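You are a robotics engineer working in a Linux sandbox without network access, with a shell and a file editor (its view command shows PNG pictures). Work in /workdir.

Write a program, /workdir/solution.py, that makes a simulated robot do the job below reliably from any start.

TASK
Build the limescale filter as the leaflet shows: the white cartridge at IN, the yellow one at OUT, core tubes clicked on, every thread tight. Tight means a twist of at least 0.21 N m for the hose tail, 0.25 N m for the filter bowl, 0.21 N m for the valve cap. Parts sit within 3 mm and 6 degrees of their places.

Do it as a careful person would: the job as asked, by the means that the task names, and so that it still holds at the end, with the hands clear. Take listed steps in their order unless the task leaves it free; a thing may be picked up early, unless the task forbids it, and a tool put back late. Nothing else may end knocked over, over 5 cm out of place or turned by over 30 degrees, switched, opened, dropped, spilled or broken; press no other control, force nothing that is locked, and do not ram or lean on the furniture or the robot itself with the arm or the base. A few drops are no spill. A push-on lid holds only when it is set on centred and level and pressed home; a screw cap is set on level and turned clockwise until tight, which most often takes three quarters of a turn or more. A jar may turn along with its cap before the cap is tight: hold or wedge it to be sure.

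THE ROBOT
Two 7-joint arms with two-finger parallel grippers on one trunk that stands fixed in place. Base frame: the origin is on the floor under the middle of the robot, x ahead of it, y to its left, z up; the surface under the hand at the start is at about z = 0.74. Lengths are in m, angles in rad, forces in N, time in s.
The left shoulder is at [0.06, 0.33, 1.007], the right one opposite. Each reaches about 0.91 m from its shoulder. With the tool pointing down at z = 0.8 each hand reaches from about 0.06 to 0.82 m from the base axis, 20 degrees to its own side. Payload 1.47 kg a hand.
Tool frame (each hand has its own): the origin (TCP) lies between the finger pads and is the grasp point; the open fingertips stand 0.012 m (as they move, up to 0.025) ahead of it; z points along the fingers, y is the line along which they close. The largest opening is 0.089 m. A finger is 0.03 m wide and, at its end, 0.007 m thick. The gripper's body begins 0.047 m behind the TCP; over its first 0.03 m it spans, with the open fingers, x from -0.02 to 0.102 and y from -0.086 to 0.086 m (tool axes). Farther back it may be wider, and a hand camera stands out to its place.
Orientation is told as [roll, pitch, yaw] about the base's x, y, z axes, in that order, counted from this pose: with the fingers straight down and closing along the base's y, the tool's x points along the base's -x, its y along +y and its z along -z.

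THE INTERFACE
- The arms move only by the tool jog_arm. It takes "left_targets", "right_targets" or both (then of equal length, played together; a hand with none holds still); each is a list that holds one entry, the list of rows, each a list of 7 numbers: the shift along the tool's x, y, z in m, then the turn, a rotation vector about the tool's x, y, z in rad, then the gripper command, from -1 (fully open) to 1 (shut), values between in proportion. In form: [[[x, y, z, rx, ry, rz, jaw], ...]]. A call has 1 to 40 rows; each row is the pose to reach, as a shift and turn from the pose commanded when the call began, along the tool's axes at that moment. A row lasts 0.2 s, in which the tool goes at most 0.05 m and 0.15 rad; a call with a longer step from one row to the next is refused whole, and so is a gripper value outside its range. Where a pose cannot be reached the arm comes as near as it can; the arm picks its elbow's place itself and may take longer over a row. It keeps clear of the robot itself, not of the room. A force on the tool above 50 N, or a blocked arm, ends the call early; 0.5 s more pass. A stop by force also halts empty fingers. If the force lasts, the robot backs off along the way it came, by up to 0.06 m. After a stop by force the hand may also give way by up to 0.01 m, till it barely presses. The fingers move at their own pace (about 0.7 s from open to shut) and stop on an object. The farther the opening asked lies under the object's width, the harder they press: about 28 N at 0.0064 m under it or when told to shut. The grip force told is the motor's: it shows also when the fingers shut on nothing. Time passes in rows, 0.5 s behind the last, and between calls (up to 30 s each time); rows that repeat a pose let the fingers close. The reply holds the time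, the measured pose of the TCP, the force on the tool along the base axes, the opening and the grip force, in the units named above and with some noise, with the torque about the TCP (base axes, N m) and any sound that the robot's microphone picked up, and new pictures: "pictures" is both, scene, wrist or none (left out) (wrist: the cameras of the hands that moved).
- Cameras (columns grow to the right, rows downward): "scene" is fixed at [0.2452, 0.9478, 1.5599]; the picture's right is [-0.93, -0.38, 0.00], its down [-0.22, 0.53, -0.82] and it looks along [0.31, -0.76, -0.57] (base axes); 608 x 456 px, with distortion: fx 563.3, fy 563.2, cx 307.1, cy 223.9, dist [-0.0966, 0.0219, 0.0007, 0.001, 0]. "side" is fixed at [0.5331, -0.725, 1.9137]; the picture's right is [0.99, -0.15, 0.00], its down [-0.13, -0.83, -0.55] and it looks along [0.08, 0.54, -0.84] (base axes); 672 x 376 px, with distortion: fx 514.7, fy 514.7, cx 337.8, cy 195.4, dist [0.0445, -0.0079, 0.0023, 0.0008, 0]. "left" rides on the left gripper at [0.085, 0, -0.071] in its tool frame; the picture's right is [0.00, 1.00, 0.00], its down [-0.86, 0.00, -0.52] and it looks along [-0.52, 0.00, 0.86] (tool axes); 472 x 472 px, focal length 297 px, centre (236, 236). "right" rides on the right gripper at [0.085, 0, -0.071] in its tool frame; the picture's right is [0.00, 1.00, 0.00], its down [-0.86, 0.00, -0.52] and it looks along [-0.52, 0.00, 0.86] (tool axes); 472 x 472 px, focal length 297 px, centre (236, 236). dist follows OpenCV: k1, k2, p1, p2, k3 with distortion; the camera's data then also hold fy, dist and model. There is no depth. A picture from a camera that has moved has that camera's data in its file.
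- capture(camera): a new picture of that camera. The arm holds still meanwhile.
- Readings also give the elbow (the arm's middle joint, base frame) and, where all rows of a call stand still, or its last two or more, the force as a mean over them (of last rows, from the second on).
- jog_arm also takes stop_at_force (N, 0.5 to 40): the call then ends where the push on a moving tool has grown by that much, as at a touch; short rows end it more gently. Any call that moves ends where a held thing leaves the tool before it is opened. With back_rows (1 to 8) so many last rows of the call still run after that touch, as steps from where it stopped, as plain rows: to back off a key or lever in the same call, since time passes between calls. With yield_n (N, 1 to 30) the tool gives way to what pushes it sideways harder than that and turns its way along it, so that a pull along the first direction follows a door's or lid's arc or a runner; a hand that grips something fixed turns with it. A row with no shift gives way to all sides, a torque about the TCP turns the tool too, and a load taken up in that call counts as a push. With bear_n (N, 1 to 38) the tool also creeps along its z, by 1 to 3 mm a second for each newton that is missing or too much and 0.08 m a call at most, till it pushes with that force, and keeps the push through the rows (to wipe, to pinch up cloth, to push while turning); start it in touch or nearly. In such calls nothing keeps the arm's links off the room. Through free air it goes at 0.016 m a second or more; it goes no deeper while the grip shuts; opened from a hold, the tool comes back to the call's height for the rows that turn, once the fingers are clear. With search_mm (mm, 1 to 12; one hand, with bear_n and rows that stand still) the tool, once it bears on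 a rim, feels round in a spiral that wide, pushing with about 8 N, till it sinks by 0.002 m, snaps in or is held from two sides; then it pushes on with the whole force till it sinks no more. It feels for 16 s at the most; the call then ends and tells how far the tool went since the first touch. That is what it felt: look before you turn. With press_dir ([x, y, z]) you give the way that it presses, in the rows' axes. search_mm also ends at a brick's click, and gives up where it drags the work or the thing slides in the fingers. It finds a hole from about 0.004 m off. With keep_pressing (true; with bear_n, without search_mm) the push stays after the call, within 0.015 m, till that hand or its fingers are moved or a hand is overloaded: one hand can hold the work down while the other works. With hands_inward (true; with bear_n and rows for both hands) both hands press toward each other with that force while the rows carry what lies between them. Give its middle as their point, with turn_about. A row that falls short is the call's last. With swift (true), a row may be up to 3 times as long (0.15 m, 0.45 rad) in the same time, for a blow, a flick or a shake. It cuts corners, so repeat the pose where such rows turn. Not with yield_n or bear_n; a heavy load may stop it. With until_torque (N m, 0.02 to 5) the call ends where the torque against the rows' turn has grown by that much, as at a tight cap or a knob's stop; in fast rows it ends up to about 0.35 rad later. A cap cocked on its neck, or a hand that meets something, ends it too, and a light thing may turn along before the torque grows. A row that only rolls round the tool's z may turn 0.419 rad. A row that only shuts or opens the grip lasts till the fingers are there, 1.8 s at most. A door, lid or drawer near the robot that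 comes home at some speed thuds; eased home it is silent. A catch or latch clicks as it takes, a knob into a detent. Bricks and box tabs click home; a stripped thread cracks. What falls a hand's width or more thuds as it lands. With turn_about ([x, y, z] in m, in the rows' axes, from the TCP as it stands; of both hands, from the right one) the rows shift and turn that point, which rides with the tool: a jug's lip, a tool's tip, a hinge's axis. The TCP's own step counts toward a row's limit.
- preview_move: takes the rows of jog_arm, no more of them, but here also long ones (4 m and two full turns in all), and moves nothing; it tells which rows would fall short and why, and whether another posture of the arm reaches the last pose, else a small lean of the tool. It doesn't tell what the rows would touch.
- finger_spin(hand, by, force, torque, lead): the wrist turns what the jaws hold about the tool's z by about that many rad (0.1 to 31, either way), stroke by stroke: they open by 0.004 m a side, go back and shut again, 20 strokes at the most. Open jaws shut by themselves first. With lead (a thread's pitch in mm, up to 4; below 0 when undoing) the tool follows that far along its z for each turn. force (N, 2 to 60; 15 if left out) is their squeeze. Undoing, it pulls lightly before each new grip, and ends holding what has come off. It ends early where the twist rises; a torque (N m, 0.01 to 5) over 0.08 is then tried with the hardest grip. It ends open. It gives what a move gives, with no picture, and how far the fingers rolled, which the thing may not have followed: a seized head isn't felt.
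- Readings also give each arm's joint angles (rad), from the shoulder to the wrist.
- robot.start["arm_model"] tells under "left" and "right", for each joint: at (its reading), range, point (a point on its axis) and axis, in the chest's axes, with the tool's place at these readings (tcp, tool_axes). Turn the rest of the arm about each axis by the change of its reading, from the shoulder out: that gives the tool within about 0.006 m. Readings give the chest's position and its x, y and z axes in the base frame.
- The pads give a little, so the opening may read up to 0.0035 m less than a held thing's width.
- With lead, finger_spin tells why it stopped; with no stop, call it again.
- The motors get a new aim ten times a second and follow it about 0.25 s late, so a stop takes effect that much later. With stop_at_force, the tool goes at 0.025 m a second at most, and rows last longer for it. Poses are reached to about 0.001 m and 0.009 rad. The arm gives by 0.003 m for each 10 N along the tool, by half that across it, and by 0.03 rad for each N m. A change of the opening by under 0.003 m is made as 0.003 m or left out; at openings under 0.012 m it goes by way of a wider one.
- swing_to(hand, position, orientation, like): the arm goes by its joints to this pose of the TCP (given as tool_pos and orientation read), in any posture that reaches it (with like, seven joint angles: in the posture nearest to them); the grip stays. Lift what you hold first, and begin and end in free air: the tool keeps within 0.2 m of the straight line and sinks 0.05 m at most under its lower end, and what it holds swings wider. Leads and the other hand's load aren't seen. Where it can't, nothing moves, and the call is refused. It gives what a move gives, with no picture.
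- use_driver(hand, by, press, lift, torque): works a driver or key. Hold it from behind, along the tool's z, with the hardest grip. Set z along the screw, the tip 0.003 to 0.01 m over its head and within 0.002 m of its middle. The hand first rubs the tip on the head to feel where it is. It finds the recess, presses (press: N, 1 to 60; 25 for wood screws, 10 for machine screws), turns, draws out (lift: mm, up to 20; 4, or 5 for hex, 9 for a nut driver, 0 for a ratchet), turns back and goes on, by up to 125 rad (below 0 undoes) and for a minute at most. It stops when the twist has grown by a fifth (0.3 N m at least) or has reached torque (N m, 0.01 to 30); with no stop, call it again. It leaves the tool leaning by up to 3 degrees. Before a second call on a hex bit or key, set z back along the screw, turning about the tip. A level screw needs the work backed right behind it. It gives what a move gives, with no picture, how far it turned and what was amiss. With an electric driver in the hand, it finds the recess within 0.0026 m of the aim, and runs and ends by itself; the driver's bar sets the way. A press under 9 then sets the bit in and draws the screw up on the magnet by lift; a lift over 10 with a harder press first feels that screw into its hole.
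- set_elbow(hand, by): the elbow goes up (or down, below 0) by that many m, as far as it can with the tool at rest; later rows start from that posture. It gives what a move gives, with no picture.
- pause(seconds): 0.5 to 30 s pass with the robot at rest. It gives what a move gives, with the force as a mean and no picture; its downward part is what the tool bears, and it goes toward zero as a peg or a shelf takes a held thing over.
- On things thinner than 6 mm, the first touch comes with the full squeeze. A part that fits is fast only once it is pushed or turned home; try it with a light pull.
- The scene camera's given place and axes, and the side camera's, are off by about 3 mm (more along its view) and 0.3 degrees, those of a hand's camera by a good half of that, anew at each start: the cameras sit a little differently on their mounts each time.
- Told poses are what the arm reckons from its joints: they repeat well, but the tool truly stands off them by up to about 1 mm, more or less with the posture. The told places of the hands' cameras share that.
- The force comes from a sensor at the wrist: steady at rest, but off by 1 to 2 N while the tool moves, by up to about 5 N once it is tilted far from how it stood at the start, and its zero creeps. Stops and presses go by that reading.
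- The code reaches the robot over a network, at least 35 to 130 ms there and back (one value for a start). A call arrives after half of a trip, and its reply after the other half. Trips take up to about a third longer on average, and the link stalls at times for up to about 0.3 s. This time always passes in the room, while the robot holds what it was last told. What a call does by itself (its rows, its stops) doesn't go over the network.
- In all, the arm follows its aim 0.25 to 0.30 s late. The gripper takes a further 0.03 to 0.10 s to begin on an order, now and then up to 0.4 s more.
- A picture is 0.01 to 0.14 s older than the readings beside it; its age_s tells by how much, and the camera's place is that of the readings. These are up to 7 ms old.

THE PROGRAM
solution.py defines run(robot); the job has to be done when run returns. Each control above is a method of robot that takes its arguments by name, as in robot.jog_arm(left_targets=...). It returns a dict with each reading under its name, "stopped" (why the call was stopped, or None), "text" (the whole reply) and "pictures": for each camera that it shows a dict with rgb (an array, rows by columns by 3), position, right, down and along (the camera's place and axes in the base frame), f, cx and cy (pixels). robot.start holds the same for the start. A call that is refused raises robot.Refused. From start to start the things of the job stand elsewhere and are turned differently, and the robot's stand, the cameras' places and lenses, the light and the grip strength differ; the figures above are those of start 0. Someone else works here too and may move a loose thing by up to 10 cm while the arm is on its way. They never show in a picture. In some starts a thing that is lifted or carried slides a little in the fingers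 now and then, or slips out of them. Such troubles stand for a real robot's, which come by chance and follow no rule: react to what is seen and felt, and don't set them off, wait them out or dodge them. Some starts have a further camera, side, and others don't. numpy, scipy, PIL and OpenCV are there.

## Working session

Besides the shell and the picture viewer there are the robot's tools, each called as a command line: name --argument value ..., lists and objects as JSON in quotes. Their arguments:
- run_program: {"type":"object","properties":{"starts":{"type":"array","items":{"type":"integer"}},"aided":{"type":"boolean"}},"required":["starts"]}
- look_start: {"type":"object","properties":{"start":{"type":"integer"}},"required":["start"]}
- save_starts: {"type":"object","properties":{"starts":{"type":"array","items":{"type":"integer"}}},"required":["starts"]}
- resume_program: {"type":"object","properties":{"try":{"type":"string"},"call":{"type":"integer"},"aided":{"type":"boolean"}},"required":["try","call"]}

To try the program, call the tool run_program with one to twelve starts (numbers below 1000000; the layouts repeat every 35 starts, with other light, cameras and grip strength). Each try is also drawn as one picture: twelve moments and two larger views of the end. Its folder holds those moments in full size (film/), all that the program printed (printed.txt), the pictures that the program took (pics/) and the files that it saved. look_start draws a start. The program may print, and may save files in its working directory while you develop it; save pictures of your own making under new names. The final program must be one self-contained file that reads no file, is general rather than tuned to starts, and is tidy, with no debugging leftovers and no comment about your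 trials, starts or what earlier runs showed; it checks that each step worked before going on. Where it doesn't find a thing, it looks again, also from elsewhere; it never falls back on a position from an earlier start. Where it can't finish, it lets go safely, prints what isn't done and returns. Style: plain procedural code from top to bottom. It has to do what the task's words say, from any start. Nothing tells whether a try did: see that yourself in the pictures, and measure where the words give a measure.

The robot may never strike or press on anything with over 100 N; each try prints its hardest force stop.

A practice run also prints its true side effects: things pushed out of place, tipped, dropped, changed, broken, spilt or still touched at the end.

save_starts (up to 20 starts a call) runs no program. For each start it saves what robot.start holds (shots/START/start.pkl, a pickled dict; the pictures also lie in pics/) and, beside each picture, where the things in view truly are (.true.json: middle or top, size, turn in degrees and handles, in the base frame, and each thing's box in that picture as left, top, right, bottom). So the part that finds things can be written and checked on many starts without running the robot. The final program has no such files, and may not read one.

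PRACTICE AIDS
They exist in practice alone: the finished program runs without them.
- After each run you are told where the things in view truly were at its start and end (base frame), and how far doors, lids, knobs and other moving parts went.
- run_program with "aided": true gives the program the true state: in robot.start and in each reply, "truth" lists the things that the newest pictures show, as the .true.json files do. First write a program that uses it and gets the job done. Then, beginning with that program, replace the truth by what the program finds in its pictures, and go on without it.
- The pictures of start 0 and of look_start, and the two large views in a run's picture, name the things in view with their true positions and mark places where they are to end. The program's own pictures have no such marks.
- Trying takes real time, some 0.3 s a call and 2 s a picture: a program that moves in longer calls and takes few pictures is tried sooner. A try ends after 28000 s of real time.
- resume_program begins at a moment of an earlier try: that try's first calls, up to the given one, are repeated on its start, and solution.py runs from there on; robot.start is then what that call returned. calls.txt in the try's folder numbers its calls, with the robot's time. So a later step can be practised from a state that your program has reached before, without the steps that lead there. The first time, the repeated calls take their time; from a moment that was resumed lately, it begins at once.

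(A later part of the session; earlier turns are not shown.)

run_program --starts '[317,318,320,322,325,326,289,299,339,336,347,338]'

```text
start 317: the program ran to its end; ended at 254 s after 146 calls; force stops 0; side effects: none; picture: runs/033_start317/film.png
truly, at the start (base frame, m): filter head middle [0.651, -0.018, 0.772], turned -90.0 degrees; mesh strainer middle [0.519, 0.079, 0.758], turned 77.0 degrees; bowl gasket middle [0.64, 0.282, 0.757], turned -90.0 degrees; string cartridge middle [0.633, -0.25, 0.779], turned 141.0 degrees; centring ring middle [0.558, 0.254, 0.753], turned 170.0 degrees; mesh strainer middle [0.407, 0.017, 0.751], turned 126.0 degrees; bowl gasket middle [0.64, -0.318, 0.757], turned -90.0 degrees; crystal cartridge middle [0.63, 0.192, 0.779], turned -90.0 degrees; centring ring middle [0.502, -0.306, 0.753], turned 153.0 degrees; bypass valve middle [0.427, -0.025, 0.752], turned -127.0 degrees; hose tail middle [0.54, 0.122, 0.771], turned -90.0 degrees; core tube middle [0.555, 0.197, 0.784], turned -90.0 degrees; filter bowl middle [0.715, 0.217, 0.786], turned -90.0 degrees; hose tail middle [0.491, -0.24, 0.763], turned -145.0 degrees; core tube middle [0.555, -0.233, 0.784], turned -90.0 degrees; filter bowl middle [0.778, -0.284, 0.771], turned 45.0 degrees
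truly, at the end (base frame, m): filter head middle [0.651, -0.018, 0.772], turned -90.0 degrees; mesh strainer middle [0.407, 0.1, 0.751], turned 45.0 degrees; bowl gasket middle [0.64, 0.282, 0.757], turned -90.0 degrees; string cartridge middle [0.633, -0.25, 0.779], turned 141.0 degrees; centring ring middle [0.558, 0.254, 0.753], turned 170.0 degrees; mesh strainer middle [0.411, -0.235, 0.751], turned -32.0 degrees; bowl gasket middle [0.64, -0.318, 0.757], turned -90.0 degrees; crystal cartridge middle [0.63, 0.192, 0.779], turned -90.0 degrees; centring ring middle [0.502, -0.306, 0.753], turned 153.0 degrees; bypass valve middle [0.585, 0.0, 0.753], turned -169.0 degrees; hose tail middle [0.409, 0.181, 0.764], turned -47.0 degrees; core tube middle [0.555, 0.197, 0.784], turned -90.0 degrees; filter bowl middle [0.715, 0.217, 0.786], turned -90.0 degrees; hose tail middle [0.495, -0.245, 0.763], turned -57.0 degrees; core tube middle [0.555, -0.233, 0.784], turned -90.0 degrees; filter bowl middle [0.778, -0.284, 0.771], turned 42.0 degrees

start 318: the program ran to its end; ended at 606 s after 298 calls; force stops 0; side effects: scale bowl1 on the floor; picture: runs/033_start318/film.png
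truly, at the start (base frame, m): filter head middle [0.651, -0.018, 0.772], turned -90.0 degrees; mesh strainer middle [0.531, -0.006, 0.758], turned 91.0 degrees; bowl gasket middle [0.64, 0.282, 0.757], turned -90.0 degrees; string cartridge middle [0.612, -0.242, 0.779], turned -178.0 degrees; centring ring middle [0.476, 0.278, 0.751], turned 118.0 degrees; mesh strainer middle [0.541, 0.093, 0.758], turned 4.0 degrees; bowl gasket middle [0.64, -0.318, 0.757], turned -90.0 degrees; crystal cartridge middle [0.634, 0.169, 0.779], turned -113.0 degrees; centring ring middle [0.434, -0.326, 0.746], turned -35.0 degrees; bypass valve middle [0.495, 0.042, 0.759], turned -23.0 degrees; hose tail middle [0.497, 0.081, 0.762], turned -12.0 degrees; core tube middle [0.555, 0.197, 0.784], turned -90.0 degrees; filter bowl middle [0.715, 0.217, 0.786], turned -90.0 degrees; hose tail middle [0.519, -0.132, 0.763], turned 25.0 degrees; core tube middle [0.555, -0.233, 0.784], turned -90.0 degrees; filter bowl middle [0.776, -0.243, 0.771], turned 49.0 degrees
truly, at the end (base frame, m): filter head middle [0.651, -0.018, 0.772], turned -90.0 degrees; mesh strainer middle [0.531, -0.006, 0.758], turned 91.0 degrees; bowl gasket middle [0.64, 0.282, 0.757], turned -90.0 degrees; string cartridge middle [0.612, -0.242, 0.779], turned -178.0 degrees; centring ring middle [0.475, 0.278, 0.751], turned 118.0 degrees; mesh strainer middle [0.541, 0.093, 0.758], turned 4.0 degrees; bowl gasket middle [0.64, -0.318, 0.757], turned -90.0 degrees; crystal cartridge middle [0.634, 0.169, 0.779], turned -113.0 degrees; centring ring middle [0.434, -0.326, 0.746], turned -35.0 degrees; bypass valve middle [0.407, 0.021, 0.752], turned 84.0 degrees; hose tail middle [0.497, 0.08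, 0.762], turned -26.0 degrees; core tube middle [0.555, 0.197, 0.784], turned -90.0 degrees; filter bowl middle [0.715, 0.217, 0.786], turned -90.0 degrees; hose tail middle [0.518, -0.131, 0.763], turned 115.0 degrees; core tube middle [0.624, -0.078, 0.818], turned 149.0 degrees; filter bowl middle [1.113, -0.533, 0.027], turned 22.0 degrees

start 320: the program ran to its end; ended at 552 s after 310 calls; force stops 0; side effects: none; picture: runs/033_start320/film.png
truly, at the start (base frame, m): filter head middle [0.663, 0.071, 0.772], turned -95.0 degrees; mesh strainer middle [0.492, 0.017, 0.758], turned 114.0 degrees; bowl gasket middle [0.64, 0.382, 0.757], turned -90.0 degrees; string cartridge middle [0.63, -0.128, 0.779], turned -90.0 degrees; centring ring middle [0.525, 0.361, 0.753], turned -55.0 degrees; mesh strainer middle [0.496, 0.055, 0.758], turned -113.0 degrees; bowl gasket middle [0.64, -0.218, 0.757], turned -90.0 degrees; crystal cartridge middle [0.636, 0.308, 0.779], turned 151.0 degrees; centring ring middle [0.558, -0.259, 0.753], turned 31.0 degrees; bypass valve middle [0.541, 0.035, 0.759], turned -15.0 degrees; hose tail middle [0.434, 0.217, 0.756], turned 36.0 degrees; core tube middle [0.555, 0.297, 0.784], turned -90.0 degrees; filter bowl middle [0.717, 0.278, 0.774], turned -170.0 degrees; hose tail middle [0.425, -0.07, 0.755], turned 53.0 degrees; core tube middle [0.555, -0.133, 0.784], turned -90.0 degrees; filter bowl middle [0.725, -0.174, 0.774], turned -104.0 degrees
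truly, at the end (base frame, m): filter head middle [0.663, 0.071, 0.772], turned -95.0 degrees; mesh strainer middle [0.745, 0.14, 0.755], turned -120.0 degrees; bowl gasket middle [0.64, 0.382, 0.757], turned -90.0 degrees; string cartridge middle [0.63, -0.128, 0.779], turned -90.0 degrees; centring ring middle [0.525, 0.361, 0.753], turned -55.0 degrees; mesh strainer middle [0.405, 0.41, 0.751], turned 161.0 degrees; bowl gasket middle [0.64, -0.218, 0.757], turned -90.0 degrees; crystal cartridge middle [0.408, -0.252, 0.772], turned 38.0 degrees; centring ring middle [0.558, -0.259, 0.753], turned 31.0 degrees; bypass valve middle [0.424, -0.156, 0.752], turned -133.0 degrees; hose tail middle [0.434, 0.217, 0.756], turned 36.0 degrees; core tube middle [0.408, 0.037, 0.777], turned 46.0 degrees; filter bowl middle [0.476, 0.523, 0.779], turned -34.0 degrees; hose tail middle [0.425, -0.07, 0.755], turned 53.0 degrees; core tube middle [0.408, 0.325, 0.777], turned -41.0 degrees; filter bowl middle [0.723, -0.174, 0.774], turned -175.0 degrees

start 322: the program ran to its end; ended at 417 s after 230 calls; force stops 0; side effects: none; picture: runs/033_start322/film.png
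truly, at the start (base frame, m): filter head middle [0.651, 0.032, 0.772], turned -90.0 degrees; mesh strainer middle [0.547, 0.175, 0.758], turned -113.0 degrees; bowl gasket middle [0.64, 0.332, 0.757], turned -90.0 degrees; string cartridge middle [0.63, -0.178, 0.779], turned -90.0 degrees; centring ring middle [0.55, 0.303, 0.753], turned 77.0 degrees; mesh strainer middle [0.504, -0.005, 0.758], turned -118.0 degrees; bowl gasket middle [0.64, -0.268, 0.757], turned -90.0 degrees; crystal cartridge middle [0.63, 0.242, 0.779], turned -90.0 degrees; centring ring middle [0.551, -0.341, 0.75], turned 124.0 degrees; bypass valve middle [0.547, 0.142, 0.759], turned -148.0 degrees; hose tail middle [0.502, 0.145, 0.763], turned 7.0 degrees; core tube middle [0.555, 0.247, 0.784], turned -90.0 degrees; filter bowl middle [0.715, 0.267, 0.786], turned -90.0 degrees; hose tail middle [0.506, -0.202, 0.763], turned -127.0 degrees; core tube middle [0.555, -0.183, 0.784], turned -90.0 degrees; filter bowl middle [0.719, -0.326, 0.772], turned -8.0 degrees
truly, at the end (base frame, m): filter head middle [0.651, 0.032, 0.772], turned -90.0 degrees; mesh strainer middle [0.41, -0.09, 0.751], turned -79.0 degrees; bowl gasket middle [0.64, 0.332, 0.757], turned -90.0 degrees; string cartridge middle [0.63, -0.178, 0.779], turned -90.0 degrees; centring ring middle [0.55, 0.303, 0.753], turned 77.0 degrees; mesh strainer middle [0.41, -0.011, 0.751], turned -88.0 degrees; bowl gasket middle [0.64, -0.268, 0.757], turned -90.0 degrees; crystal cartridge middle [0.63, 0.242, 0.779], turned -90.0 degrees; centring ring middle [0.551, -0.341, 0.75], turned 124.0 degrees; bypass valve middle [0.58, 0.064, 0.753], turned 157.0 degrees; hose tail middle [0.409, 0.197, 0.764],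 turned 51.0 degrees; core tube middle [0.555, 0.247, 0.784], turned -90.0 degrees; filter bowl middle [0.715, 0.267, 0.786], turned -90.0 degrees; hose tail middle [0.506, -0.202, 0.763], turned -127.0 degrees; core tube middle [0.555, -0.183, 0.784], turned -90.0 degrees; filter bowl middle [0.719, -0.326, 0.772], turned -8.0 degrees

start 325: the program ran to its end; ended at 610 s after 324 calls; force stops 0; side effects: scale bowl1 on the floor; picture: runs/033_start325/film.png
truly, at the start (base frame, m): filter head middle [0.651, 0.082, 0.772], turned -90.0 degrees; mesh strainer middle [0.492, -0.011, 0.758], turned 138.0 degrees; bowl gasket middle [0.64, 0.382, 0.757], turned -90.0 degrees; string cartridge middle [0.727, -0.145, 0.779], turned 1.0 degrees; centring ring middle [0.476, 0.38, 0.751], turned 81.0 degrees; mesh strainer middle [0.466, 0.143, 0.748], turned -90.0 degrees; bowl gasket middle [0.64, -0.218, 0.757], turned -90.0 degrees; crystal cartridge middle [0.636, 0.307, 0.779], turned 42.0 degrees; centring ring middle [0.471, -0.26, 0.75], turned -46.0 degrees; bypass valve middle [0.415, 0.097, 0.752], turned 86.0 degrees; hose tail middle [0.536, 0.101, 0.763], turned 175.0 degrees; core tube middle [0.555, 0.297, 0.784], turned -90.0 degrees; filter bowl middle [0.715, 0.317, 0.786], turned -90.0 degrees; hose tail middle [0.441, -0.06, 0.755], turned 171.0 degrees; core tube middle [0.555, -0.133, 0.784], turned -90.0 degrees; filter bowl middle [0.774, -0.229, 0.772], turned 18.0 degrees
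truly, at the end (base frame, m): filter head middle [0.651, 0.082, 0.772], turned -90.0 degrees; mesh strainer middle [0.392, -0.236, 0.751], turned 93.0 degrees; bowl gasket middle [0.64, 0.382, 0.757], turned -90.0 degrees; string cartridge middle [0.409, 0.245, 0.772], turned 5.0 degrees; centring ring middle [0.476, 0.38, 0.751], turned 81.0 degrees; mesh strainer middle [0.466, 0.143, 0.748], turned -90.0 degrees; bowl gasket middle [0.64, -0.218, 0.757], turned -90.0 degrees; crystal cartridge middle [0.408, 0.452, 0.772], turned -42.0 degrees; centring ring middle [0.471, -0.26, 0.75], turned -46.0 degrees; bypass valve middle [0.415, 0.097, 0.752], turned 86.0 degrees; hose tail middle [0.408, 0.02, 0.764], turned 68.0 degrees; core tube middle [0.772, 0.066, 0.747], turned 0.0 degrees; filter bowl middle [0.472, 0.532, 0.779], turned -168.0 degrees; hose tail middle [0.441, -0.06, 0.755], turned 171.0 degrees; core tube middle [0.555, -0.133, 0.784], turned -90.0 degrees; filter bowl middle [0.961, -0.523, 0.027], turned -157.0 degrees

start 326: the program ran to its end; ended at 383 s after 204 calls; force stops 0; side effects: none; picture: runs/033_start326/film.png
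truly, at the start (base frame, m): filter head middle [0.651, 0.082, 0.772], turned -90.0 degrees; mesh strainer middle [0.498, 0.04, 0.758], turned 152.0 degrees; bowl gasket middle [0.64, 0.382, 0.757], turned -90.0 degrees; string cartridge middle [0.62, -0.149, 0.779], turned 129.0 degrees; centring ring middle [0.411, 0.365, 0.746], turned 28.0 degrees; mesh strainer middle [0.51, -0.029, 0.758], turned 17.0 degrees; bowl gasket middle [0.64, -0.218, 0.757], turned -90.0 degrees; crystal cartridge middle [0.647, 0.318, 0.779], turned 0.0 degrees; centring ring middle [0.435, -0.208, 0.746], turned -172.0 degrees; bypass valve middle [0.495, 0.171, 0.759], turned -110.0 degrees; hose tail middle [0.542, 0.047, 0.763], turned 173.0 degrees; core tube middle [0.555, 0.297, 0.784], turned -90.0 degrees; filter bowl middle [0.711, 0.273, 0.774], turned 93.0 degrees; hose tail middle [0.509, -0.102, 0.763], turned -14.0 degrees; core tube middle [0.555, -0.133, 0.784], turned -90.0 degrees; filter bowl middle [0.727, -0.263, 0.774], turned -165.0 degrees
truly, at the end (base frame, m):

start 289: the program ran to its end; ended at 1233 s after 567 calls; force stops 0; side effects: none; picture: runs/033_start289/film.png
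truly, at the start (base frame, m): filter head middle [0.651, 0.032, 0.772], turned -90.0 degrees; mesh strainer middle [0.528, 0.133, 0.758], turned 127.0 degrees; bowl gasket middle [0.64, 0.332, 0.757], turned -90.0 degrees; string cartridge middle [0.63, -0.178, 0.779], turned -90.0 degrees; centring ring middle [0.506, 0.334, 0.753], turned 167.0 degrees; mesh strainer middle [0.415, 0.036, 0.751], turned 80.0 degrees; bowl gasket middle [0.64, -0.268, 0.757], turned -90.0 degrees; crystal cartridge middle [0.649, 0.242, 0.779], turned -3.0 degrees; centring ring middle [0.55, -0.382, 0.746], turned -36.0 degrees; bypass valve middle [0.434, 0.158, 0.752], turned -1.0 degrees; hose tail middle [0.475, -0.014, 0.756], turned 17.0 degrees; core tube middle [0.555, 0.247, 0.784], turned -90.0 degrees; filter bowl middle [0.726, 0.255, 0.774], turned -77.0 degrees; hose tail middle [0.507, -0.169, 0.763], turned 42.0 degrees; core tube middle [0.555, -0.183, 0.784], turned -90.0 degrees; filter bowl middle [0.688, -0.196, 0.774], turned -94.0 degrees
truly, at the end (base frame, m): filter head middle [0.653, 0.033, 0.772], turned -91.0 degrees; mesh strainer middle [0.659, 0.15, 0.792], turned 122.0 degrees; bowl gasket middle [0.658, 0.085, 0.783], turned -146.0 degrees; string cartridge middle [0.657, 0.084, 0.813], turned 120.0 degrees; centring ring middle [0.657, 0.084, 0.851], turned 148.0 degrees; mesh strainer middle [0.655, -0.085, 0.792], turned 63.0 degrees; bowl gasket middle [0.656, -0.02, 0.783], turned -36.0 degrees; crystal cartridge middle [0.656, -0.02, 0.813], turned -9.0 degrees; centring ring middle [0.656, -0.019, 0.851], turned 2.0 degrees; bypass valve middle [0.627, 0.033, 0.793], turned -27.0 degrees; hose tail middle [0.658, 0.151, 0.806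], turned 44.0 degrees; core tube middle [0.657, 0.085, 0.819], turned -98.0 degrees; filter bowl middle [0.657, 0.085, 0.824], turned 43.0 degrees; hose tail middle [0.655, -0.085, 0.806], turned -18.0 degrees; core tube middle [0.656, -0.019, 0.819], turned -85.0 degrees; filter bowl middle [0.656, -0.019, 0.824], turned -48.0 degrees
The filter is built.

start 299: the program ran to its end; ended at 1261 s after 572 calls; force stops 0; side effects: none; picture: runs/033_start299/film.png
truly, at the start (base frame, m): filter head middle [0.651, 0.132, 0.772], turned -90.0 degrees; mesh strainer middle [0.504, 0.185, 0.758], turned 127.0 degrees; bowl gasket middle [0.64, 0.432, 0.757], turned -90.0 degrees; string cartridge middle [0.63, -0.078, 0.779], turned -90.0 degrees; centring ring middle [0.417, 0.433, 0.746], turned 139.0 degrees; mesh strainer middle [0.459, 0.075, 0.751], turned 91.0 degrees; bowl gasket middle [0.64, -0.168, 0.757], turned -90.0 degrees; crystal cartridge middle [0.63, 0.342, 0.779], turned -90.0 degrees; centring ring middle [0.569, -0.232, 0.752], turned 115.0 degrees; bypass valve middle [0.475, 0.277, 0.752], turned -110.0 degrees; hose tail middle [0.4, 0.101, 0.756], turned 72.0 degrees; core tube middle [0.555, 0.347, 0.784], turned -90.0 degrees; filter bowl middle [0.715, 0.367, 0.786], turned -90.0 degrees; hose tail middle [0.508, -0.076, 0.763], turned -72.0 degrees; core tube middle [0.555, -0.083, 0.784], turned -90.0 degrees; filter bowl middle [0.753, -0.081, 0.772], turned 133.0 degrees
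truly, at the end (base frame, m): filter head middle [0.65, 0.133, 0.772], turned -91.0 degrees; mesh strainer middle [0.656, 0.25, 0.792], turned 139.0 degrees; bowl gasket middle [0.655, 0.185, 0.783], turned -156.0 degrees; string cartridge middle [0.654, 0.185, 0.813], turned -74.0 degrees; centring ring middle [0.654, 0.185, 0.851], turned 104.0 degrees; mesh strainer middle [0.651, 0.015, 0.792], turned 80.0 degrees; bowl gasket middle [0.653, 0.08, 0.783], turned -83.0 degrees; crystal cartridge middle [0.653, 0.081, 0.813], turned -112.0 degrees; centring ring middle [0.653, 0.081, 0.851], turned -32.0 degrees; hose tail middle [0.656, 0.251, 0.806], turned 147.0 degrees; filter bowl middle [0.655, 0.185, 0.824], turned -137.0 degrees; hose tail middle [0.651, 0.015, 0.806], turned -141.0 degrees; core tube middle [0.653, 0.081, 0.819], turned -66.0 degrees; filter bowl middle [0.653, 0.081, 0.824], turned -13.0 degrees; valve cap middle [0.624, 0.133, 0.795], turned -63.0 degrees; orange t-shirt middle [0.683, 0.634, 0.778], its own corners (two of the hem, then the upper outer ends) [[0.624, 0.628, 0.745], [0.667, 0.631, 0.745], [0.715, 0.533, 0.745], [0.638, 0.708, 0.747]], the middle of its top edge [0.771, 0.623, 0.745], 21% lying open
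Trouble: the right hand did not get where it was sent.
The filter is built.

start 339: the program ran to its end; ended at 1439 s after 632 calls; force stops 0; side effects: none; picture: runs/033_start339/film.png
truly, at the start (base frame, m): filter head middle [0.736, 0.079, 0.772], turned 90.0 degrees; mesh strainer middle [0.561, 0.147, 0.758], turned -117.0 degrees; bowl gasket middle [0.69, 0.382, 0.757], turned -90.0 degrees; string cartridge middle [0.657, -0.13, 0.779], turned -131.0 degrees; centring ring middle [0.473, 0.372, 0.746], turned -137.0 degrees; mesh strainer middle [0.547, -0.021, 0.758], turned -138.0 degrees; bowl gasket middle [0.69, -0.218, 0.757], turned -90.0 degrees; crystal cartridge middle [0.662, 0.284, 0.779], turned 44.0 degrees; centring ring middle [0.592, -0.256, 0.753], turned 147.0 degrees; bypass valve middle [0.466, 0.161, 0.752], turned -12.0 degrees; hose tail middle [0.562, 0.211, 0.763], turned -177.0 degrees; core tube middle [0.605, 0.297, 0.784], turned -90.0 degrees; filter bowl middle [0.765, 0.317, 0.786], turned -90.0 degrees; hose tail middle [0.59, -0.058, 0.771], turned -90.0 degrees; core tube middle [0.605, -0.133, 0.784], turned -90.0 degrees; filter bowl middle [0.791, -0.164, 0.774], turned -142.0 degrees
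truly, at the end (base frame, m): filter head middle [0.698, 0.099, 0.772], turned 91.0 degrees; mesh strainer middle [0.692, 0.217, 0.792], turned -137.0 degrees; bowl gasket middle [0.693, 0.151, 0.783], turned -127.0 degrees; string cartridge middle [0.695, 0.047, 0.813], turned -137.0 degrees; centring ring middle [0.694, 0.151, 0.851], turned -165.0 degrees; mesh strainer middle [0.696, -0.019, 0.792], turned -124.0 degrees; bowl gasket middle [0.696, 0.047, 0.783], turned 108.0 degrees; crystal cartridge middle [0.694, 0.151, 0.813], turned 49.0 degrees; centring ring middle [0.695, 0.047, 0.851], turned 116.0 degrees; bypass valve middle [0.724, 0.1, 0.793], turned -37.0 degrees; hose tail middle [0.692, 0.217, 0.806], turned 167.0 degrees; core tube middle [0.693, 0.151, 0.818], turned -87.0 degrees; filter bowl middle [0.693, 0.151, 0.824], turned 112.0 degrees; hose tail middle [0.696, -0.019, 0.806], turned -97.0 degrees; core tube middle [0.695, 0.047, 0.818], turned -121.0 degrees; filter bowl middle [0.695, 0.047, 0.824], turned -27.0 degrees
Trouble: the cap has turned in the fingers.
The filter is built.

start 336: the program ran to its end; ended at 1267 s after 535 calls; force stops 0; side effects: none; picture: runs/033_start336/film.png
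truly, at the start (base frame, m): filter head middle [0.639, 0.111, 0.772], turned 84.0 degrees; mesh strainer middle [0.41, 0.036, 0.751], turned -55.0 degrees; bowl gasket middle [0.64, 0.382, 0.757], turned -90.0 degrees; string cartridge middle [0.67, -0.139, 0.779], turned 122.0 degrees; centring ring middle [0.497, 0.35, 0.753], turned 73.0 degrees; mesh strainer middle [0.428, 0.098, 0.751], turned -144.0 degrees; bowl gasket middle [0.64, -0.218, 0.757], turned -90.0 degrees; crystal cartridge middle [0.602, 0.307, 0.779], turned 7.0 degrees; centring ring middle [0.533, -0.284, 0.751], turned 25.0 degrees; bypass valve middle [0.507, 0.151, 0.759], turned 32.0 degrees; hose tail middle [0.467, 0.001, 0.756], turned -89.0 degrees; core tube middle [0.555, 0.297, 0.784], turned -90.0 degrees; filter bowl middle [0.715, 0.317, 0.786], turned -90.0 degrees; hose tail middle [0.517, -0.068, 0.763], turned -97.0 degrees; core tube middle [0.555, -0.133, 0.784], turned -90.0 degrees; filter bowl middle [0.741, -0.13, 0.774], turned 93.0 degrees
truly, at the end (base frame, m): filter head middle [0.64, 0.111, 0.772], turned 84.0 degrees; mesh strainer middle [0.624, -0.006, 0.792], turned -76.0 degrees; bowl gasket middle [0.642, 0.163, 0.783], turned -155.0 degrees; string cartridge middle [0.631, 0.061, 0.813], turned 150.0 degrees; centring ring middle [0.642, 0.164, 0.851], turned 89.0 degrees; mesh strainer middle [0.649, 0.229, 0.792], turned -140.0 degrees; bowl gasket middle [0.63, 0.06, 0.783], turned -42.0 degrees; crystal cartridge middle [0.642, 0.164, 0.813], turned -1.0 degrees; centring ring middle [0.63, 0.06, 0.851], turned -123.0 degrees; bypass valve middle [0.666, 0.109, 0.793], turned 24.0 degrees; hose tail middle [0.623, -0.005, 0.806], turned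 -124.0 degrees; core tube middle [0.642, 0.164, 0.819], turned -105.0 degrees; filter bowl middle [0.642, 0.164, 0.824], turned -105.0 degrees; hose tail middle [0.649, 0.229, 0.806], turned 46.0 degrees; core tube middle [0.63, 0.06, 0.819], turned -73.0 degrees; filter bowl middle [0.63, 0.06, 0.824], turned -112.0 degrees
The filter is built.

start 347: the program ran to its end; ended at 1456 s after 678 calls; force stops 0; side effects: none; picture: runs/033_start347/film.png
truly, at the start (base frame, m): filter head middle [0.663, 0.001, 0.772], turned 92.0 degrees; mesh strainer middle [0.424, 0.062, 0.751], turned 110.0 degrees; bowl gasket middle [0.64, 0.282, 0.757], turned -90.0 degrees; string cartridge middle [0.61, -0.243, 0.779], turned -91.0 degrees; centring ring middle [0.476, 0.28, 0.751], turned -131.0 degrees; mesh strainer middle [0.477, 0.106, 0.751], turned -36.0 degrees; bowl gasket middle [0.64, -0.318, 0.757], turned -90.0 degrees; crystal cartridge middle [0.6, 0.21, 0.779], turned -101.0 degrees; centring ring middle [0.403, -0.397, 0.746], turned -160.0 degrees; bypass valve middle [0.409, -0.116, 0.752], turned 169.0 degrees; hose tail middle [0.546, 0.051, 0.763], turned 53.0 degrees; core tube middle [0.555, 0.197, 0.784], turned -90.0 degrees; filter bowl middle [0.715, 0.217, 0.786], turned -90.0 degrees; hose tail middle [0.526, -0.159, 0.763], turned 21.0 degrees; core tube middle [0.555, -0.233, 0.784], turned -90.0 degrees; filter bowl middle [0.503, -0.231, 0.772], turned -81.0 degrees
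truly, at the end (base frame, m): filter head middle [0.655, 0.007, 0.772], turned 94.0 degrees; mesh strainer middle [0.659, -0.112, 0.792], turned 89.0 degrees; bowl gasket middle [0.647, 0.059, 0.783], turned -145.0 degrees; string cartridge middle [0.654, -0.045, 0.813], turned -72.0 degrees; centring ring middle [0.648, 0.058, 0.851], turned -176.0 degrees; mesh strainer middle [0.642, 0.125, 0.792], turned -31.0 degrees; bowl gasket middle [0.655, -0.046, 0.783], turned -37.0 degrees; crystal cartridge middle [0.647, 0.059, 0.813], turned -106.0 degrees; centring ring middle [0.654, -0.045, 0.851], turned -125.0 degrees; bypass valve middle [0.681, 0.009, 0.793], turned -175.0 degrees; hose tail middle [0.643, 0.124, 0.806], turned 124.0 degrees; core tube middle [0.647, 0.058, 0.819], turned -92.0 degrees; filter bowl middle [0.647, 0.058, 0.824], turned -115.0 degrees; hose tail middle [0.659, -0.111, 0.806], turned 70.0 degrees; core tube middle [0.654, -0.045, 0.819], turned -74.0 degrees; filter bowl middle [0.654, -0.045, 0.824], turned 106.0 degrees
Trouble: the ring has been moved.
Trouble: the ring has been moved.
Trouble: the ring has been moved.
Trouble: the ring has been moved.
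Trouble: the ring has been moved.
Trouble: the ring has been moved.
Trouble: the ring has been moved.
The filter is built.

start 338: the program ran to its end; ended at 1386 s after 643 calls; force stops 0; side effects: none; picture: runs/033_start338/film.png
truly, at the start (base frame, m): filter head middle [0.701, 0.132, 0.772], turned -90.0 degrees; mesh strainer middle [0.544, 0.132, 0.758], turned -134.0 degrees; bowl gasket middle [0.69, 0.432, 0.757], turned -90.0 degrees; string cartridge middle [0.755, -0.174, 0.779], turned 113.0 degrees; centring ring middle [0.529, 0.432, 0.751], turned 96.0 degrees; mesh strainer middle [0.461, 0.047, 0.751], turned -34.0 degrees; bowl gasket middle [0.69, -0.168, 0.757], turned -90.0 degrees; crystal cartridge middle [0.68, 0.342, 0.779], turned -90.0 degrees; centring ring middle [0.429, -0.154, 0.746], turned 3.0 degrees; bypass valve middle [0.557, 0.172, 0.759], turned 138.0 degrees; hose tail middle [0.463, 0.171, 0.755], turned -121.0 degrees; core tube middle [0.605, 0.347, 0.784], turned -90.0 degrees; filter bowl middle [0.749, 0.35, 0.774], turned -10.0 degrees; hose tail middle [0.65, -0.096, 0.763], turned 87.0 degrees; core tube middle [0.605, -0.083, 0.784], turned -90.0 degrees; filter bowl middle [0.827, -0.087, 0.772], turned 11.0 degrees
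truly, at the end (base frame, m): filter head middle [0.683, 0.137, 0.772], turned -93.0 degrees; mesh strainer middle [0.692, 0.254, 0.792], turned -135.0 degrees; bowl gasket middle [0.69, 0.189, 0.783], turned -143.0 degrees; string cartridge middle [0.69, 0.189, 0.813], turned 101.0 degrees; centring ring middle [0.69, 0.188, 0.851], turned 37.0 degrees; mesh strainer middle [0.681, 0.019, 0.792], turned -49.0 degrees; bowl gasket middle [0.685, 0.085, 0.783], turned 147.0 degrees; crystal cartridge middle [0.685, 0.084, 0.813], turned -107.0 degrees; centring ring middle [0.684, 0.085, 0.851], turned 44.0 degrees; bypass valve middle [0.657, 0.138, 0.793], turned 124.0 degrees; hose tail middle [0.693, 0.254, 0.806], turned -101.0 degrees; core tube middle [0.69, 0.188, 0.819], turned -102.0 degrees; filter bowl middle [0.69, 0.188, 0.824], turned 83.0 degrees; hose tail middle [0.682, 0.019, 0.806], turned -31.0 degrees; core tube middle [0.685, 0.084, 0.819], turned -71.0 degrees; filter bowl middle [0.685, 0.084, 0.824], turned -44.0 degrees
Trouble: the ring has been moved.
The filter is built.
```

```bash
cd /workdir; for s in 317 318 320 322 325 326; do echo "#### $s"; grep -E "DROP|RESULT|STOOD|TROUBLE|grip |touched|NOTE" runs/033_start$s/log.txt | cut -c1-175; done
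```

```text
#### 317
[49 88s r211] grip val(427.2,-24.6,751.8 m0.98) right merit 3.00 [427.2 -24.6 778.8] [-0.83  0.   -0.  ] [ 0.   0.  26.9] [-0. -0. -1.]
[59 103s r233] DROP valve from [591.5 -19.9 857.3] socket valve port off 81
[69 115s r252] RESULT valve true None got ['val(584.4,-1.5,753.0 t90 y98 m1.15)'] err None
[71 121s r261] grip cap(544.6,-88.2,759.4 m1.18) left merit 3.00 [544.6 -88.2 778.7] [2.7 0.  0. ] [ 0.   0.  19.3] [-0. -0. -1.]
[74 125s r272] grip cap(546.0,-93.7,759.4 m1.18) left merit 3.00 [546.  -93.7 778.7] [2.73 0.   0.  ] [ 0.   0.  19.3] [-0. -0. -1.]
[76 127s r275] TROUBLE the cap is not where it was
[89 150s r309] grip str(519.9,78.4,757.9 m0.92) left merit 2.60 [519.9  78.4 785.4] [1.38 0.   0.  ] [ 0.   0.  27.5] [-0. -0. -1.]
[98 167s r340]    touched True [-0.6 -0.5 -0.5]
[102 169s r346] grip tai(540.0,121.1,771.2 m0.98) left merit 3.00 [540.  121.1 778.3] [ 1.99 -0.   -0.  ] [0.  0.  7.1] [-0. -0. -1.]
[111 188s r381]    touched True [ 1.2  0.1 -0.3]
[116 195s r394] grip cap(568.3,-174.2,759.6 m1.20) right merit 3.00 [ 568.3 -174.2  778.9] [-2.11 -0.   -0.  ] [ 0.   0.  19.3] [-0. -0. -1.]
[125 214s r431]    touched True [ 0.4  0.8 -0.2]
[132 228s r455] grip str(407.5,16.9,751.3 m0.92) left merit 3.00 [407.5  16.9 778.8] [-3.13  0.   -0.  ] [ 0.   0.  27.5] [-0. -0. -1.]
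[143 251s r496]    touched True [-0.2 -0.5 -0.7]
[146 253s r501] STOOD valve 4 val(584.4,-1.5,753.0 t90 y-82 m1.15)
#### 318
[49 102s r269] grip val(495.3,42.1,758.8 m0.92) left merit 2.20 [495.3  42.1 785.7] [ 1.4 -0.   0. ] [ 0.   0.  26.9] [-0. -0. -1.]
[57 115s r297]    NOTE heard: thud, thud
[57 116s r297] DROP valve from [560.7  11.5 853.8] socket valve port off 122
[58 116s r299]    NOTE heard: thud
[67 128s r317] RESULT valve true None got ['val(583.2,17.3,752.9 t90 y24 m1.17)'] err None
[68 128s r324] grip val(583.2,17.3,752.9 t90 y-156 m1.17) left merit 1.41 [568.3  10.8 776.2] [-2.73  0.32 -0.72] [-5.   0.  27.9] [-0.71  0.   -0.71]
[79 154s r367]    touched True [ 0.2 -0.3 -0.4]
[82 157s r373] STOOD valve 1 val(405.0,16.1,751.9)
[85 165s r384] grip tub(556.2,-233.2,784.3 m1.17) right merit 3.00 [ 556.2 -233.2  816.8] [ 3.03 -0.   -0.  ] [ 0.   0.  32.5] [-0. -0. -1.]
[93 181s r410] DROP tube from [606.4 -98.9 900.2] socket IN neck off 183
[126 222s r522] RESULT tube true None got ['tub(558.1,-99.7,754.1 t90 y180 m1.31)'] err None
[128 253s r560] grip tub(558.1,-99.7,754.1 t90 y180 m1.31) left merit 2.55 [562.1 -99.7 777.2] [-0.   -0.   -0.52] [15.  0. 18.] [ 0.87  0.   -0.5 ]
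[139 280s r613]    touched True [ 0.6 -0.5  0.2]
[142 283s r620] STOOD tube 1 tub(410.1,-139.6,777.5)
[143 283s r621] grip val(405.0,16.1,751.9) left merit 3.00 [405.   16.1 778.8] [-2.45  0.   -0.  ] [ 0.   0.  26.9] [-0. -0. -1.]
[151 297s r643] DROP valve from [5.171e+02 3.000e-01 8.487e+02] socket valve port off 172
[185 348s r765] RESULT valve true None got ['val(490.2,15.7,752.0 t91 y159 m1.14)'] err None
[187 380s r793] grip val(490.2,15.7,752.0 t91 y159 m1.14) right merit 2.61 [475.   21.4 771.3] [-0.36 -0.19 -0.51] [-4.   0.  24.9] [ 0.87  0.   -0.5 ]
[192 390s r809] TROUBLE the valve was met too early
[230 471s r950] grip val(490.2,15.7,752.1 t89 y-20 m1.19) right merit 1.59 [504.5  10.6 776.3] [-0.34  0.26  0.73] [-6.   0.  27.9] [-0.71  0.   -0.71]
[241 494s r1007]    touched True [ 0.6  0.8 -0.6]
[244 497s r1011] STOOD valve 2 val(408.0,20.9,751.8)
[245 497s r1012] grip tub(410.1,-139.6,777.5) right merit 3.00 [ 410.1 -139.6  810. ] [-1.32  0.    0.  ] [ 0.   0.  32.5] [-0. -0. -1.]
[253 512s r1038] DROP tube from [621.  -79.8 894.3] socket OUT neck off 108
[298 606s r1242] RESULT tube true None got ['tub(624.4,-77.9,818.6 m1.08)'] err None
[298 606s r1242] STOOD tube 0 tub(624.4,-77.9,818.6 m1.08)
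#### 320
[47 88s r242] grip tub(554.4,297.1,784.2 m1.17) left merit 3.00 [554.4 297.1 816.6] [-1.23  0.    0.  ] [ 0.   0.  32.5] [-0. -0. -1.]
[55 106s r275] DROP tube from [651.3  54.9 894. ] socket OUT neck off 100
[73 129s r318] RESULT tube true None got ['tub(649.6,51.8,819.3 m1.05)'] err None
[73 129s r318] STOOD tube 0 tub(649.6,51.8,819.3 m1.05)
[74 129s r324] grip str(493.1,17.6,759.5 m0.82) left merit 2.60 [493.1  17.6 786.9] [1.63 0.   0.  ] [ 0.   0.  27.5] [-0. -0. -1.]
[83 150s r348] DROP strainer from [679.7 189.4 857.3] socket IN port off 62
[121 204s r461] RESULT strainer true None got ['str(745.3,141.6,755.1 t87 y-29 m0.88)'] err None
[123 216s r480] grip tub(649.6,51.8,819.3 m1.05) left merit 2.99 [649.5  51.4 851.7] [-1.96  0.01 -0.01] [ 0.   0.  32.5] [-0. -0. -1.]
[125 220s r485] TROUBLE the tube is not where it was
[135 231s r518] grip tub(649.8,52.3,818.7 m1.07) left merit 3.00 [649.7  52.2 851.2] [-2.08  0.   -0.  ] [ 0.   0.  32.5] [-0. -0. -1.]
[147 266s r577]    touched True [ 0.1 -0.5 -0.1]
[151 269s r590] grip bow(714.2,293.5,774.5 t91 y-168 m0.96) left merit 3.49 [694.  289.1 786.5] [-2.93  0.09 -0.41] [14.   0.  19.3] [-0.92  0.   -0.38]
[161 294s r638]    touched True [0.8 0.8 2.8]
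[165 297s r646] grip yel(635.6,308.6,778.9 m0.85) left merit 3.00 [635.6 308.5 807.3] [2.27 0.   0.  ] [ 0.   0.  28.4] [-0. -0. -1.]
[174 316s r685]    touched True [ 0.  -0.7 21.5]
[176 319s r689] TROUBLE the yellow cartridge was not held as it seemed
[188 335s r718] grip val(543.0,36.1,759.0 m1.07) right merit 3.00 [543.   36.  785.9] [-0.74  0.    0.  ] [ 0.   0.  26.9] [-0. -0. -1.]
[197 350s r755]    NOTE stopped in row 20 (right hand): the held thing left the tool; the commanded pose is now the measured one
[197 358s r755] TROUBLE the part slipped out of the fingers
[207 368s r774] STOOD strainer 4 str(745.3,141.6,755.1 t87 y-29 m0.88)
[209 374s r783] grip tub(556.8,-131.9,784.3 m1.12) left merit 2.89 [ 556.8 -131.9  816.7] [1.73 0.   0.  ] [ 0.   0.  32.5] [-0. -0. -1.]
[218 392s r814] DROP tube from [643.1  59.7 897.5] socket IN neck off 140
[239 415s r865] RESULT tube true None got ['tub(663.3,31.5,805.0 t91 y116 m0.97)'] err None
[241 429s r885] grip tub(663.3,31.5,805.0 t91 y116 m0.97) left merit 3.94 [650.9  57.6 814.4] [ 2.02 -0.49 -0.23] [20.  0. 23.] [-0.87  0.   -0.5 ]
[251 452s r934]    touched True [0.2 0.4 1.7]
[254 454s r941] STOOD tube 1 tub(407.1,326.6,777.4)
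[255 454s r942] grip str(496.8,55.3,758.3 m0.81) left merit 3.00 [496.8  55.3 785.8] [2.08 0.   0.  ] [ 0.   0.  27.5] [-0. -0. -1.]
[265 472s r971] DROP strainer from [648.7 166.8 857.7] socket IN port off 96
[275 483s r994] RESULT strainer true None got ['str(648.5,175.7,794.6 t35 y-70 m0.90)'] err None
[276 483s r1005] grip str(648.5,175.7,794.6 t35 y-70 m0.90) left merit 4.55 [647.9 177.4 819.8] [1.92 0.08 0.03] [ 4.  0. 25.] [ 0.5   0.   -0.87]
[285 502s r1044]    NOTE stopped in row 17 (left hand): the held thing left the tool; the commanded pose is now the measured one
[285 508s r1044] TROUBLE the part slipped out of the fingers
[296 518s r1069] grip str(543.9,324.7,755.0 t87 y121 m0.98) left merit 2.84 [540.  331.3 775.8] [-1.03 -0.19 -0.11] [-3.  0. 22.] [ 0.97  0.   -0.26]
[307 550s r1130]    touched True [1.2 0.1 1.4]
[310 552s r1136] STOOD strainer 2 str(403.5,411.4,751.5)
#### 322
[45 92s r213] grip val(546.6,141.0,759.0 m0.93) right merit 1.80 [546.6 141.  785.9] [-1.03  0.   -0.  ] [ 0.   0.  26.9] [-0. -0. -1.]
[56 110s r239] DROP valve from [604.7  60.6 858.4] socket valve port off 91
[67 126s r264] RESULT valve true None got ['val(581.0,62.6,752.9 t90 y67 m1.21)'] err None
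[68 126s r267] grip str(503.4,-5.1,758.7 m0.83) left merit 3.00 [503.4  -5.1 786.1] [-2.9  0.  -0. ] [ 0.   0.  27.5] [-0. -0. -1.]
[78 148s r307]    touched True [-0.  -0.7 -0.2]
[82 150s r315] grip tai(503.2,143.8,762.9 t88 y-85 m0.91) left merit 4.11 [503.4 141.  776.8] [1.66 0.49 0.04] [ 4.   0.  13.6] [ 0.87  0.   -0.5 ]
[91 171s r354]    touched True [ 0.5 -0.4 -0.9]
[95 174s r360] grip str(548.0,174.1,758.4 m0.80) left merit 3.00 [548.  174.1 785.9] [-1.46  0.    0.  ] [ 0.   0.  27.5] [-0. -0. -1.]
[107 205s r417]    touched True [-0.1  0.4  0.1]
[111 207s r424] grip cap(432.0,103.7,752.5 m1.06) left merit 3.00 [432.  103.7 771.8] [-2.85 -0.    0.  ] [ 0.   0.  19.3] [-0. -0. -1.]
[122 234s r474]    touched True [-0.3 -0.8 -0.4]
[126 236s r480] grip str(411.0,-13.0,751.5) left merit 3.00 [411. -13. 779.] [-3.1  0.  -0. ] [ 0.   0.  27.5] [-0. -0. -1.]
[137 262s r525]    touched True [ 0.4 -0.2  0.1]
[140 265s r529] STOOD valve 4 val(581.0,62.6,752.9 t90 y-113 m1.21)
[141 265s r530] grip str(408.6,-91.2,751.5) left merit 3.00 [408.6 -91.2 779. ] [-2.66  0.   -0.  ] [ 0.   0.  27.5] [-0. -0. -1.]
[150 284s r559] DROP strainer from [604.2 100.9 856.4] socket IN port off 105
[160 296s r578] RESULT strainer true None got ['str(535.6,84.1,755.0 t91 y0 m1.04)'] err None
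[161 296s r580] grip str(535.6,84.1,755.0 t91 y0 m1.04) left merit 2.93 [544.8  84.2 776.3] [-3.14 -0.    0.28] [-3.  0. 23.] [ 0.97  0.   -0.26]
[172 322s r619]    touched True [-0.9  0.3  2. ]
[175 324s r623] STOOD strainer 1 str(413.6,-89.4,751.5)
[176 324s r624] grip str(413.6,-89.4,751.5) left merit 3.00 [413.6 -89.4 779. ] [-2.89 -0.    0.  ] [ 0.   0.  27.5] [-0. -0. -1.]
[186 343s r649] DROP strainer from [494.2 -10.7 845.4] socket IN port off 278
[197 361s r675] RESULT strainer true None got ['str(495.8,-9.0,758.6 m0.89)'] err None
[197 361s r675] STOOD strainer 0 str(495.8,-9.0,758.6 m0.89)
[198 361s r678] grip str(495.8,-9.0,758.6 m0.89) right merit 3.00 [495.8  -9.  786.1] [-2.95 -0.    0.  ] [ 0.   0.  27.5] [-0. -0. -1.]
[206 376s r695] DROP strainer from [590.8 -55.7 854.4] socket OUT port off 134
[216 387s r715] RESULT strainer true None got ['str(571.1,-60.3,755.1 t91 y-180 m1.10)'] err None
[218 394s r724] grip str(571.1,-60.3,755.1 t91 y-180 m1.10) left merit 2.85 [561.9 -60.3 776.4] [ 0.    0.   -0.28] [-3.  0. 23.] [ 0.97  0.   -0.26]
[227 415s r758]    touched True [ 0.2 -0.4 -0.9]
[230 417s r763] STOOD strainer 1 str(411.6,-90.8,751.5)
#### 325
[53 104s r296] grip cap(418.0,144.1,752.4 m0.90) right merit 2.20 [418.  144.1 771.7] [-2.52 -0.    0.  ] [ 0.   0.  19.3] [-0. -0. -1.]
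[61 120s r318] DROP cap from [555.3 103.  858. ] socket valve port off 113
[93 162s r392] RESULT cap true None got ['cap(582.9,88.1,761.0 t90 y-163 m1.20)'] err None
[95 172s r405] grip tai(539.5,88.6,762.6 t91 y-175 m0.97) right merit 3.48 [534.1  88.1 777.5] [ 0.09  0.05 -0.54] [ 3.   0.  15.6] [ 0.87  0.   -0.5 ]
[107 198s r464]    touched True [ 0.2 -0.   0.8]
[113 209s r484] grip cap(582.9,88.1,761.0 t90 y-163 m1.20) left merit 3.16 [570.3  84.2 777. ] [ 0.3   0.11 -0.38] [-6.   0.  19.8] [ 0.92  0.   -0.38]
[116 213s r494] grip cap(581.5,88.2,761.0 t90 y14 m1.20) left merit 1.74 [570.4  85.4 778.4] [-2.9   0.03 -0.13] [ 9.   0.  18.8] [0.99 0.   0.13]
[127 239s r542]    touched True [ 0.8  0.5 -1. ]
[131 241s r550] grip cap(409.1,244.7,754.1 t90 y-113) left merit 4.31 [403.6 231.4 770.9] [ 1.18  0.48 -0.2 ] [-4.   0.  21.8] [ 0.87  0.   -0.5 ]
[141 265s r597]    touched True [ 0.1 -0.2  1. ]
[144 267s r602] STOOD cap 3 cap(408.8,259.3,752.5)
[145 267s r603] grip tub(556.1,295.7,784.0 m1.01) left merit 3.00 [556.2 295.7 816.5] [2.85 0.   0.  ] [ 0.   0.  32.5] [-0. -0. -1.]
[153 286s r636] DROP tube from [654.6  30.  875.1] socket OUT neck off 14
[154 286s r638]    NOTE heard: thud, thud, thud
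[163 297s r660] RESULT tube true None got ['tub(631.1,51.5,797.8 t45 y-59 m0.81)'] err None
[164 297s r675] grip tub(631.1,51.5,797.8 t45 y-59 m0.81) left merit 5.17 [631.6  50.7 822.8] [ 2.12 -0.   -0.  ] [-1.  0. 25.] [ 0.71  0.   -0.71]
[173 327s r719]    touched False [  0.   -0.2 -13.2]
[175 329s r722] TROUBLE the tube was not held as it seemed
[188 352s r753] grip tub(413.7,-157.1,746.8 t90 y-137 m1.17) left merit 3.74 [ 397.9 -171.7  770.2] [ 0.75  0.36 -0.38] [-7.  0. 31.] [ 0.87  0.   -0.5 ]
[191 357s r763] grip tub(415.7,-158.0,746.7 t90 y43 m1.17) left merit 3.63 [ 424.  -150.4  770.2] [-2.4  -0.36  0.39] [ 2.  0. 26.] [ 0.87  0.   -0.5 ]
[201 382s r806]    touched True [-0.2 -0.5 -0.4]
[204 384s r811] STOOD tube 2 tub(407.9,-158.2,777.5)
[207 391s r820] grip cap(408.8,259.3,752.5) right merit 3.00 [408.8 259.3 771.7] [-1.35 -0.   -0.  ] [ 0.   0.  19.3] [-0. -0. -1.]
[216 409s r844] DROP cap from [569.9 126.1 858.6] socket valve port off 136
[227 425s r869] RESULT cap true None got ['cap(571.9,124.6,759.4 m1.18)'] err None
[227 425s r869] STOOD cap 0 cap(571.9,124.6,759.4 m1.18)
[228 425s r871] grip tub(407.9,-158.2,777.5) left merit 3.00 [ 407.9 -158.3  810. ] [-2.76  0.   -0.  ] [ 0.   0.  32.5] [-0. -0. -1.]
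[238 444s r898] DROP tube from [654.2  29.8 875.5] socket OUT neck off 13
[248 456s r921] RESULT tube true None got ['tub(773.2,65.1,746.9 t91 y-90 m1.10)'] err None
[249 456s r926] grip cap(571.9,124.6,759.4 m1.18) left merit 2.60 [571.9 124.6 778.7] [3.06 0.   0.  ] [ 0.   0.  19.3] [-0. -0. -1.]
[260 488s r979]    touched True [ 0.6 -0.3 -0.5]
[265 496s r993] grip whi(725.0,-144.6,778.6 m1.02) right merit 2.63 [ 725.  -144.7  807. ] [2.29 0.   0.  ] [ 0.   0.  28.4] [-0. -0. -1.]
[276 520s r1040]    touched True [ 1.5  0.9 -0.4]
[282 530s r1056] grip bow(716.0,315.9,786.2 m0.88) left merit 3.00 [716.  315.9 814. ] [-2.95 -0.    0.  ] [ 0.   0.  27.8] [-0. -0. -1.]
[293 553s r1095]    touched True [ 0.4  0.2 -0.7]
[297 555s r1103] grip yel(636.7,306.1,778.5 m0.99) left merit 3.00 [636.7 306.1 806.9] [3.02 0.   0.  ] [ 0.   0.  28.4] [-0. -0. -1.]
[306 576s r1145]    touched True [ 0.2 -0.3 -1.1]
[312 585s r1159] grip str(490.8,-11.2,757.3 m0.74) left merit 3.00 [490.8 -11.2 784.8] [ 1.2  0.  -0. ] [ 0.   0.  27.5] [-0. -0. -1.]
[321 606s r1193]    touched True [ 0.6  0.2 -1.6]
[324 610s r1198] STOOD tube 4 tub(773.2,65.1,746.9 t91 y-90 m1.10)
#### 326
[45 92s r251] grip val(495.4,170.0,758.8 m0.88) right merit 3.00 [495.4 170.  785.7] [-1.02  0.    0.  ] [ 0.   0.  26.9] [-0. -0. -1.]
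[57 111s r283] DROP valve from [625.3  79.6 858.6] socket valve port off 55
[68 128s r313] RESULT valve true None got ['val(630.7,77.8,802.9 m1.06)'] err None
[68 128s r313] STOOD valve 0 val(630.7,77.8,802.9 m1.06)
[69 128s r329] grip whi(620.3,-150.4,779.4 m1.17) left merit 5.29 [ 618.2 -148.   791.3] [ 2.3  -0.2  -0.17] [ 0.   0.  12.4] [ 0.26  0.   -0.97]
[77 151s r352] DROP white cartridge from [641.4  28.  926.6] socket IN neck off 151
[86 160s r367] RESULT white cartridge true None got ['whi(750.3,-47.2,764.3 t90 y60 m1.11)'] err None
[88 169s r385] grip whi(750.3,-47.2,764.3 t90 y-120 m1.11) right merit 3.56 [750.3 -47.2 777.4] [ 1.05  0.57 -0.32] [ 8.   0.  10.4] [ 0.79  0.   -0.61]
[98 193s r430]    touched True [0.2 0.3 2. ]
[101 195s r435] STOOD white cartridge 1 whi(408.9,-46.2,772.0)
[105 206s r452] grip tub(555.1,-134.4,784.5 m1.23) left merit 2.87 [ 555.2 -134.4  817. ] [2.48 0.   0.  ] [ 0.   0.  32.5] [-0. -0. -1.]
[113 223s r483] DROP tube from [629.8  66.  911.1] socket IN neck off 131
[122 232s r502] RESULT tube true None got ['tub(576.9,14.5,753.9 t90 y91 m1.36)'] err None
[124 239s r516] grip tai(545.2,52.3,762.4 t92 y174 m1.07) right merit 1.88 [538.3  53.  781.2] [-0.11 -0.06 -0.55] [ 4.   0.  19.6] [ 0.87  0.   -0.5 ]
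[135 266s r578]    touched True [-0.5 -0.2 -3.1]
[139 268s r584] grip tub(576.9,14.5,753.9 t90 y91 m1.36) right merit -0.70 [571.3  54.4 777.4] [-1.55  0.   -0.2 ] [-40.   0.  24.] [ 1.  0. -0.]
[149 289s r625]    touched True [-0.3  0.3  0.1]
[153 291s r632] grip tub(407.4,261.3,747.1 t90 y157) right merit 3.81 [398.3 265.1 770.2] [-0.39 -0.2  -0.48] [ 3.  0. 25.] [ 0.87  0.   -0.5 ]
[158 300s r647] grip tub(408.0,260.9,747.1 t90 y-23) left merit 3.83 [419.2 256.2 770.1] [2.75 0.2  0.48] [ 1.  0. 26.] [ 0.87  0.   -0.5 ]
[167 319s r684]    touched True [0.2 0.8 1.8]
[170 321s r689] STOOD tube 3 tub(410.1,261.0,777.5)
[171 321s r690] grip whi(408.9,-46.2,772.0) left merit 3.00 [408.9 -46.2 800.4] [-2.55  0.   -0.  ] [ 0.   0.  28.4] [-0. -0. -1.]
[179 336s r716]    NOTE heard: thud
[180 340s r718] DROP white cartridge from [600.   93.  936.5] socket IN neck off 128
[189 350s r734] RESULT white cartridge true None got ['whi(559.9,127.2,764.3 t90 y128 m1.33)'] err None
[191 357s r744] grip whi(559.9,127.2,764.3 t90 y128 m1.33) right merit 4.30 [545.2 140.1 782.5] [-0.97 -0.41 -0.54] [-4.   0.  26.4] [ 0.79  0.   -0.61]
[201 381s r792]    touched True [ 0.1  0.6 -1.6]
[204 383s r796] STOOD white cartridge 1 whi(408.5,-45.2,771.9)
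```

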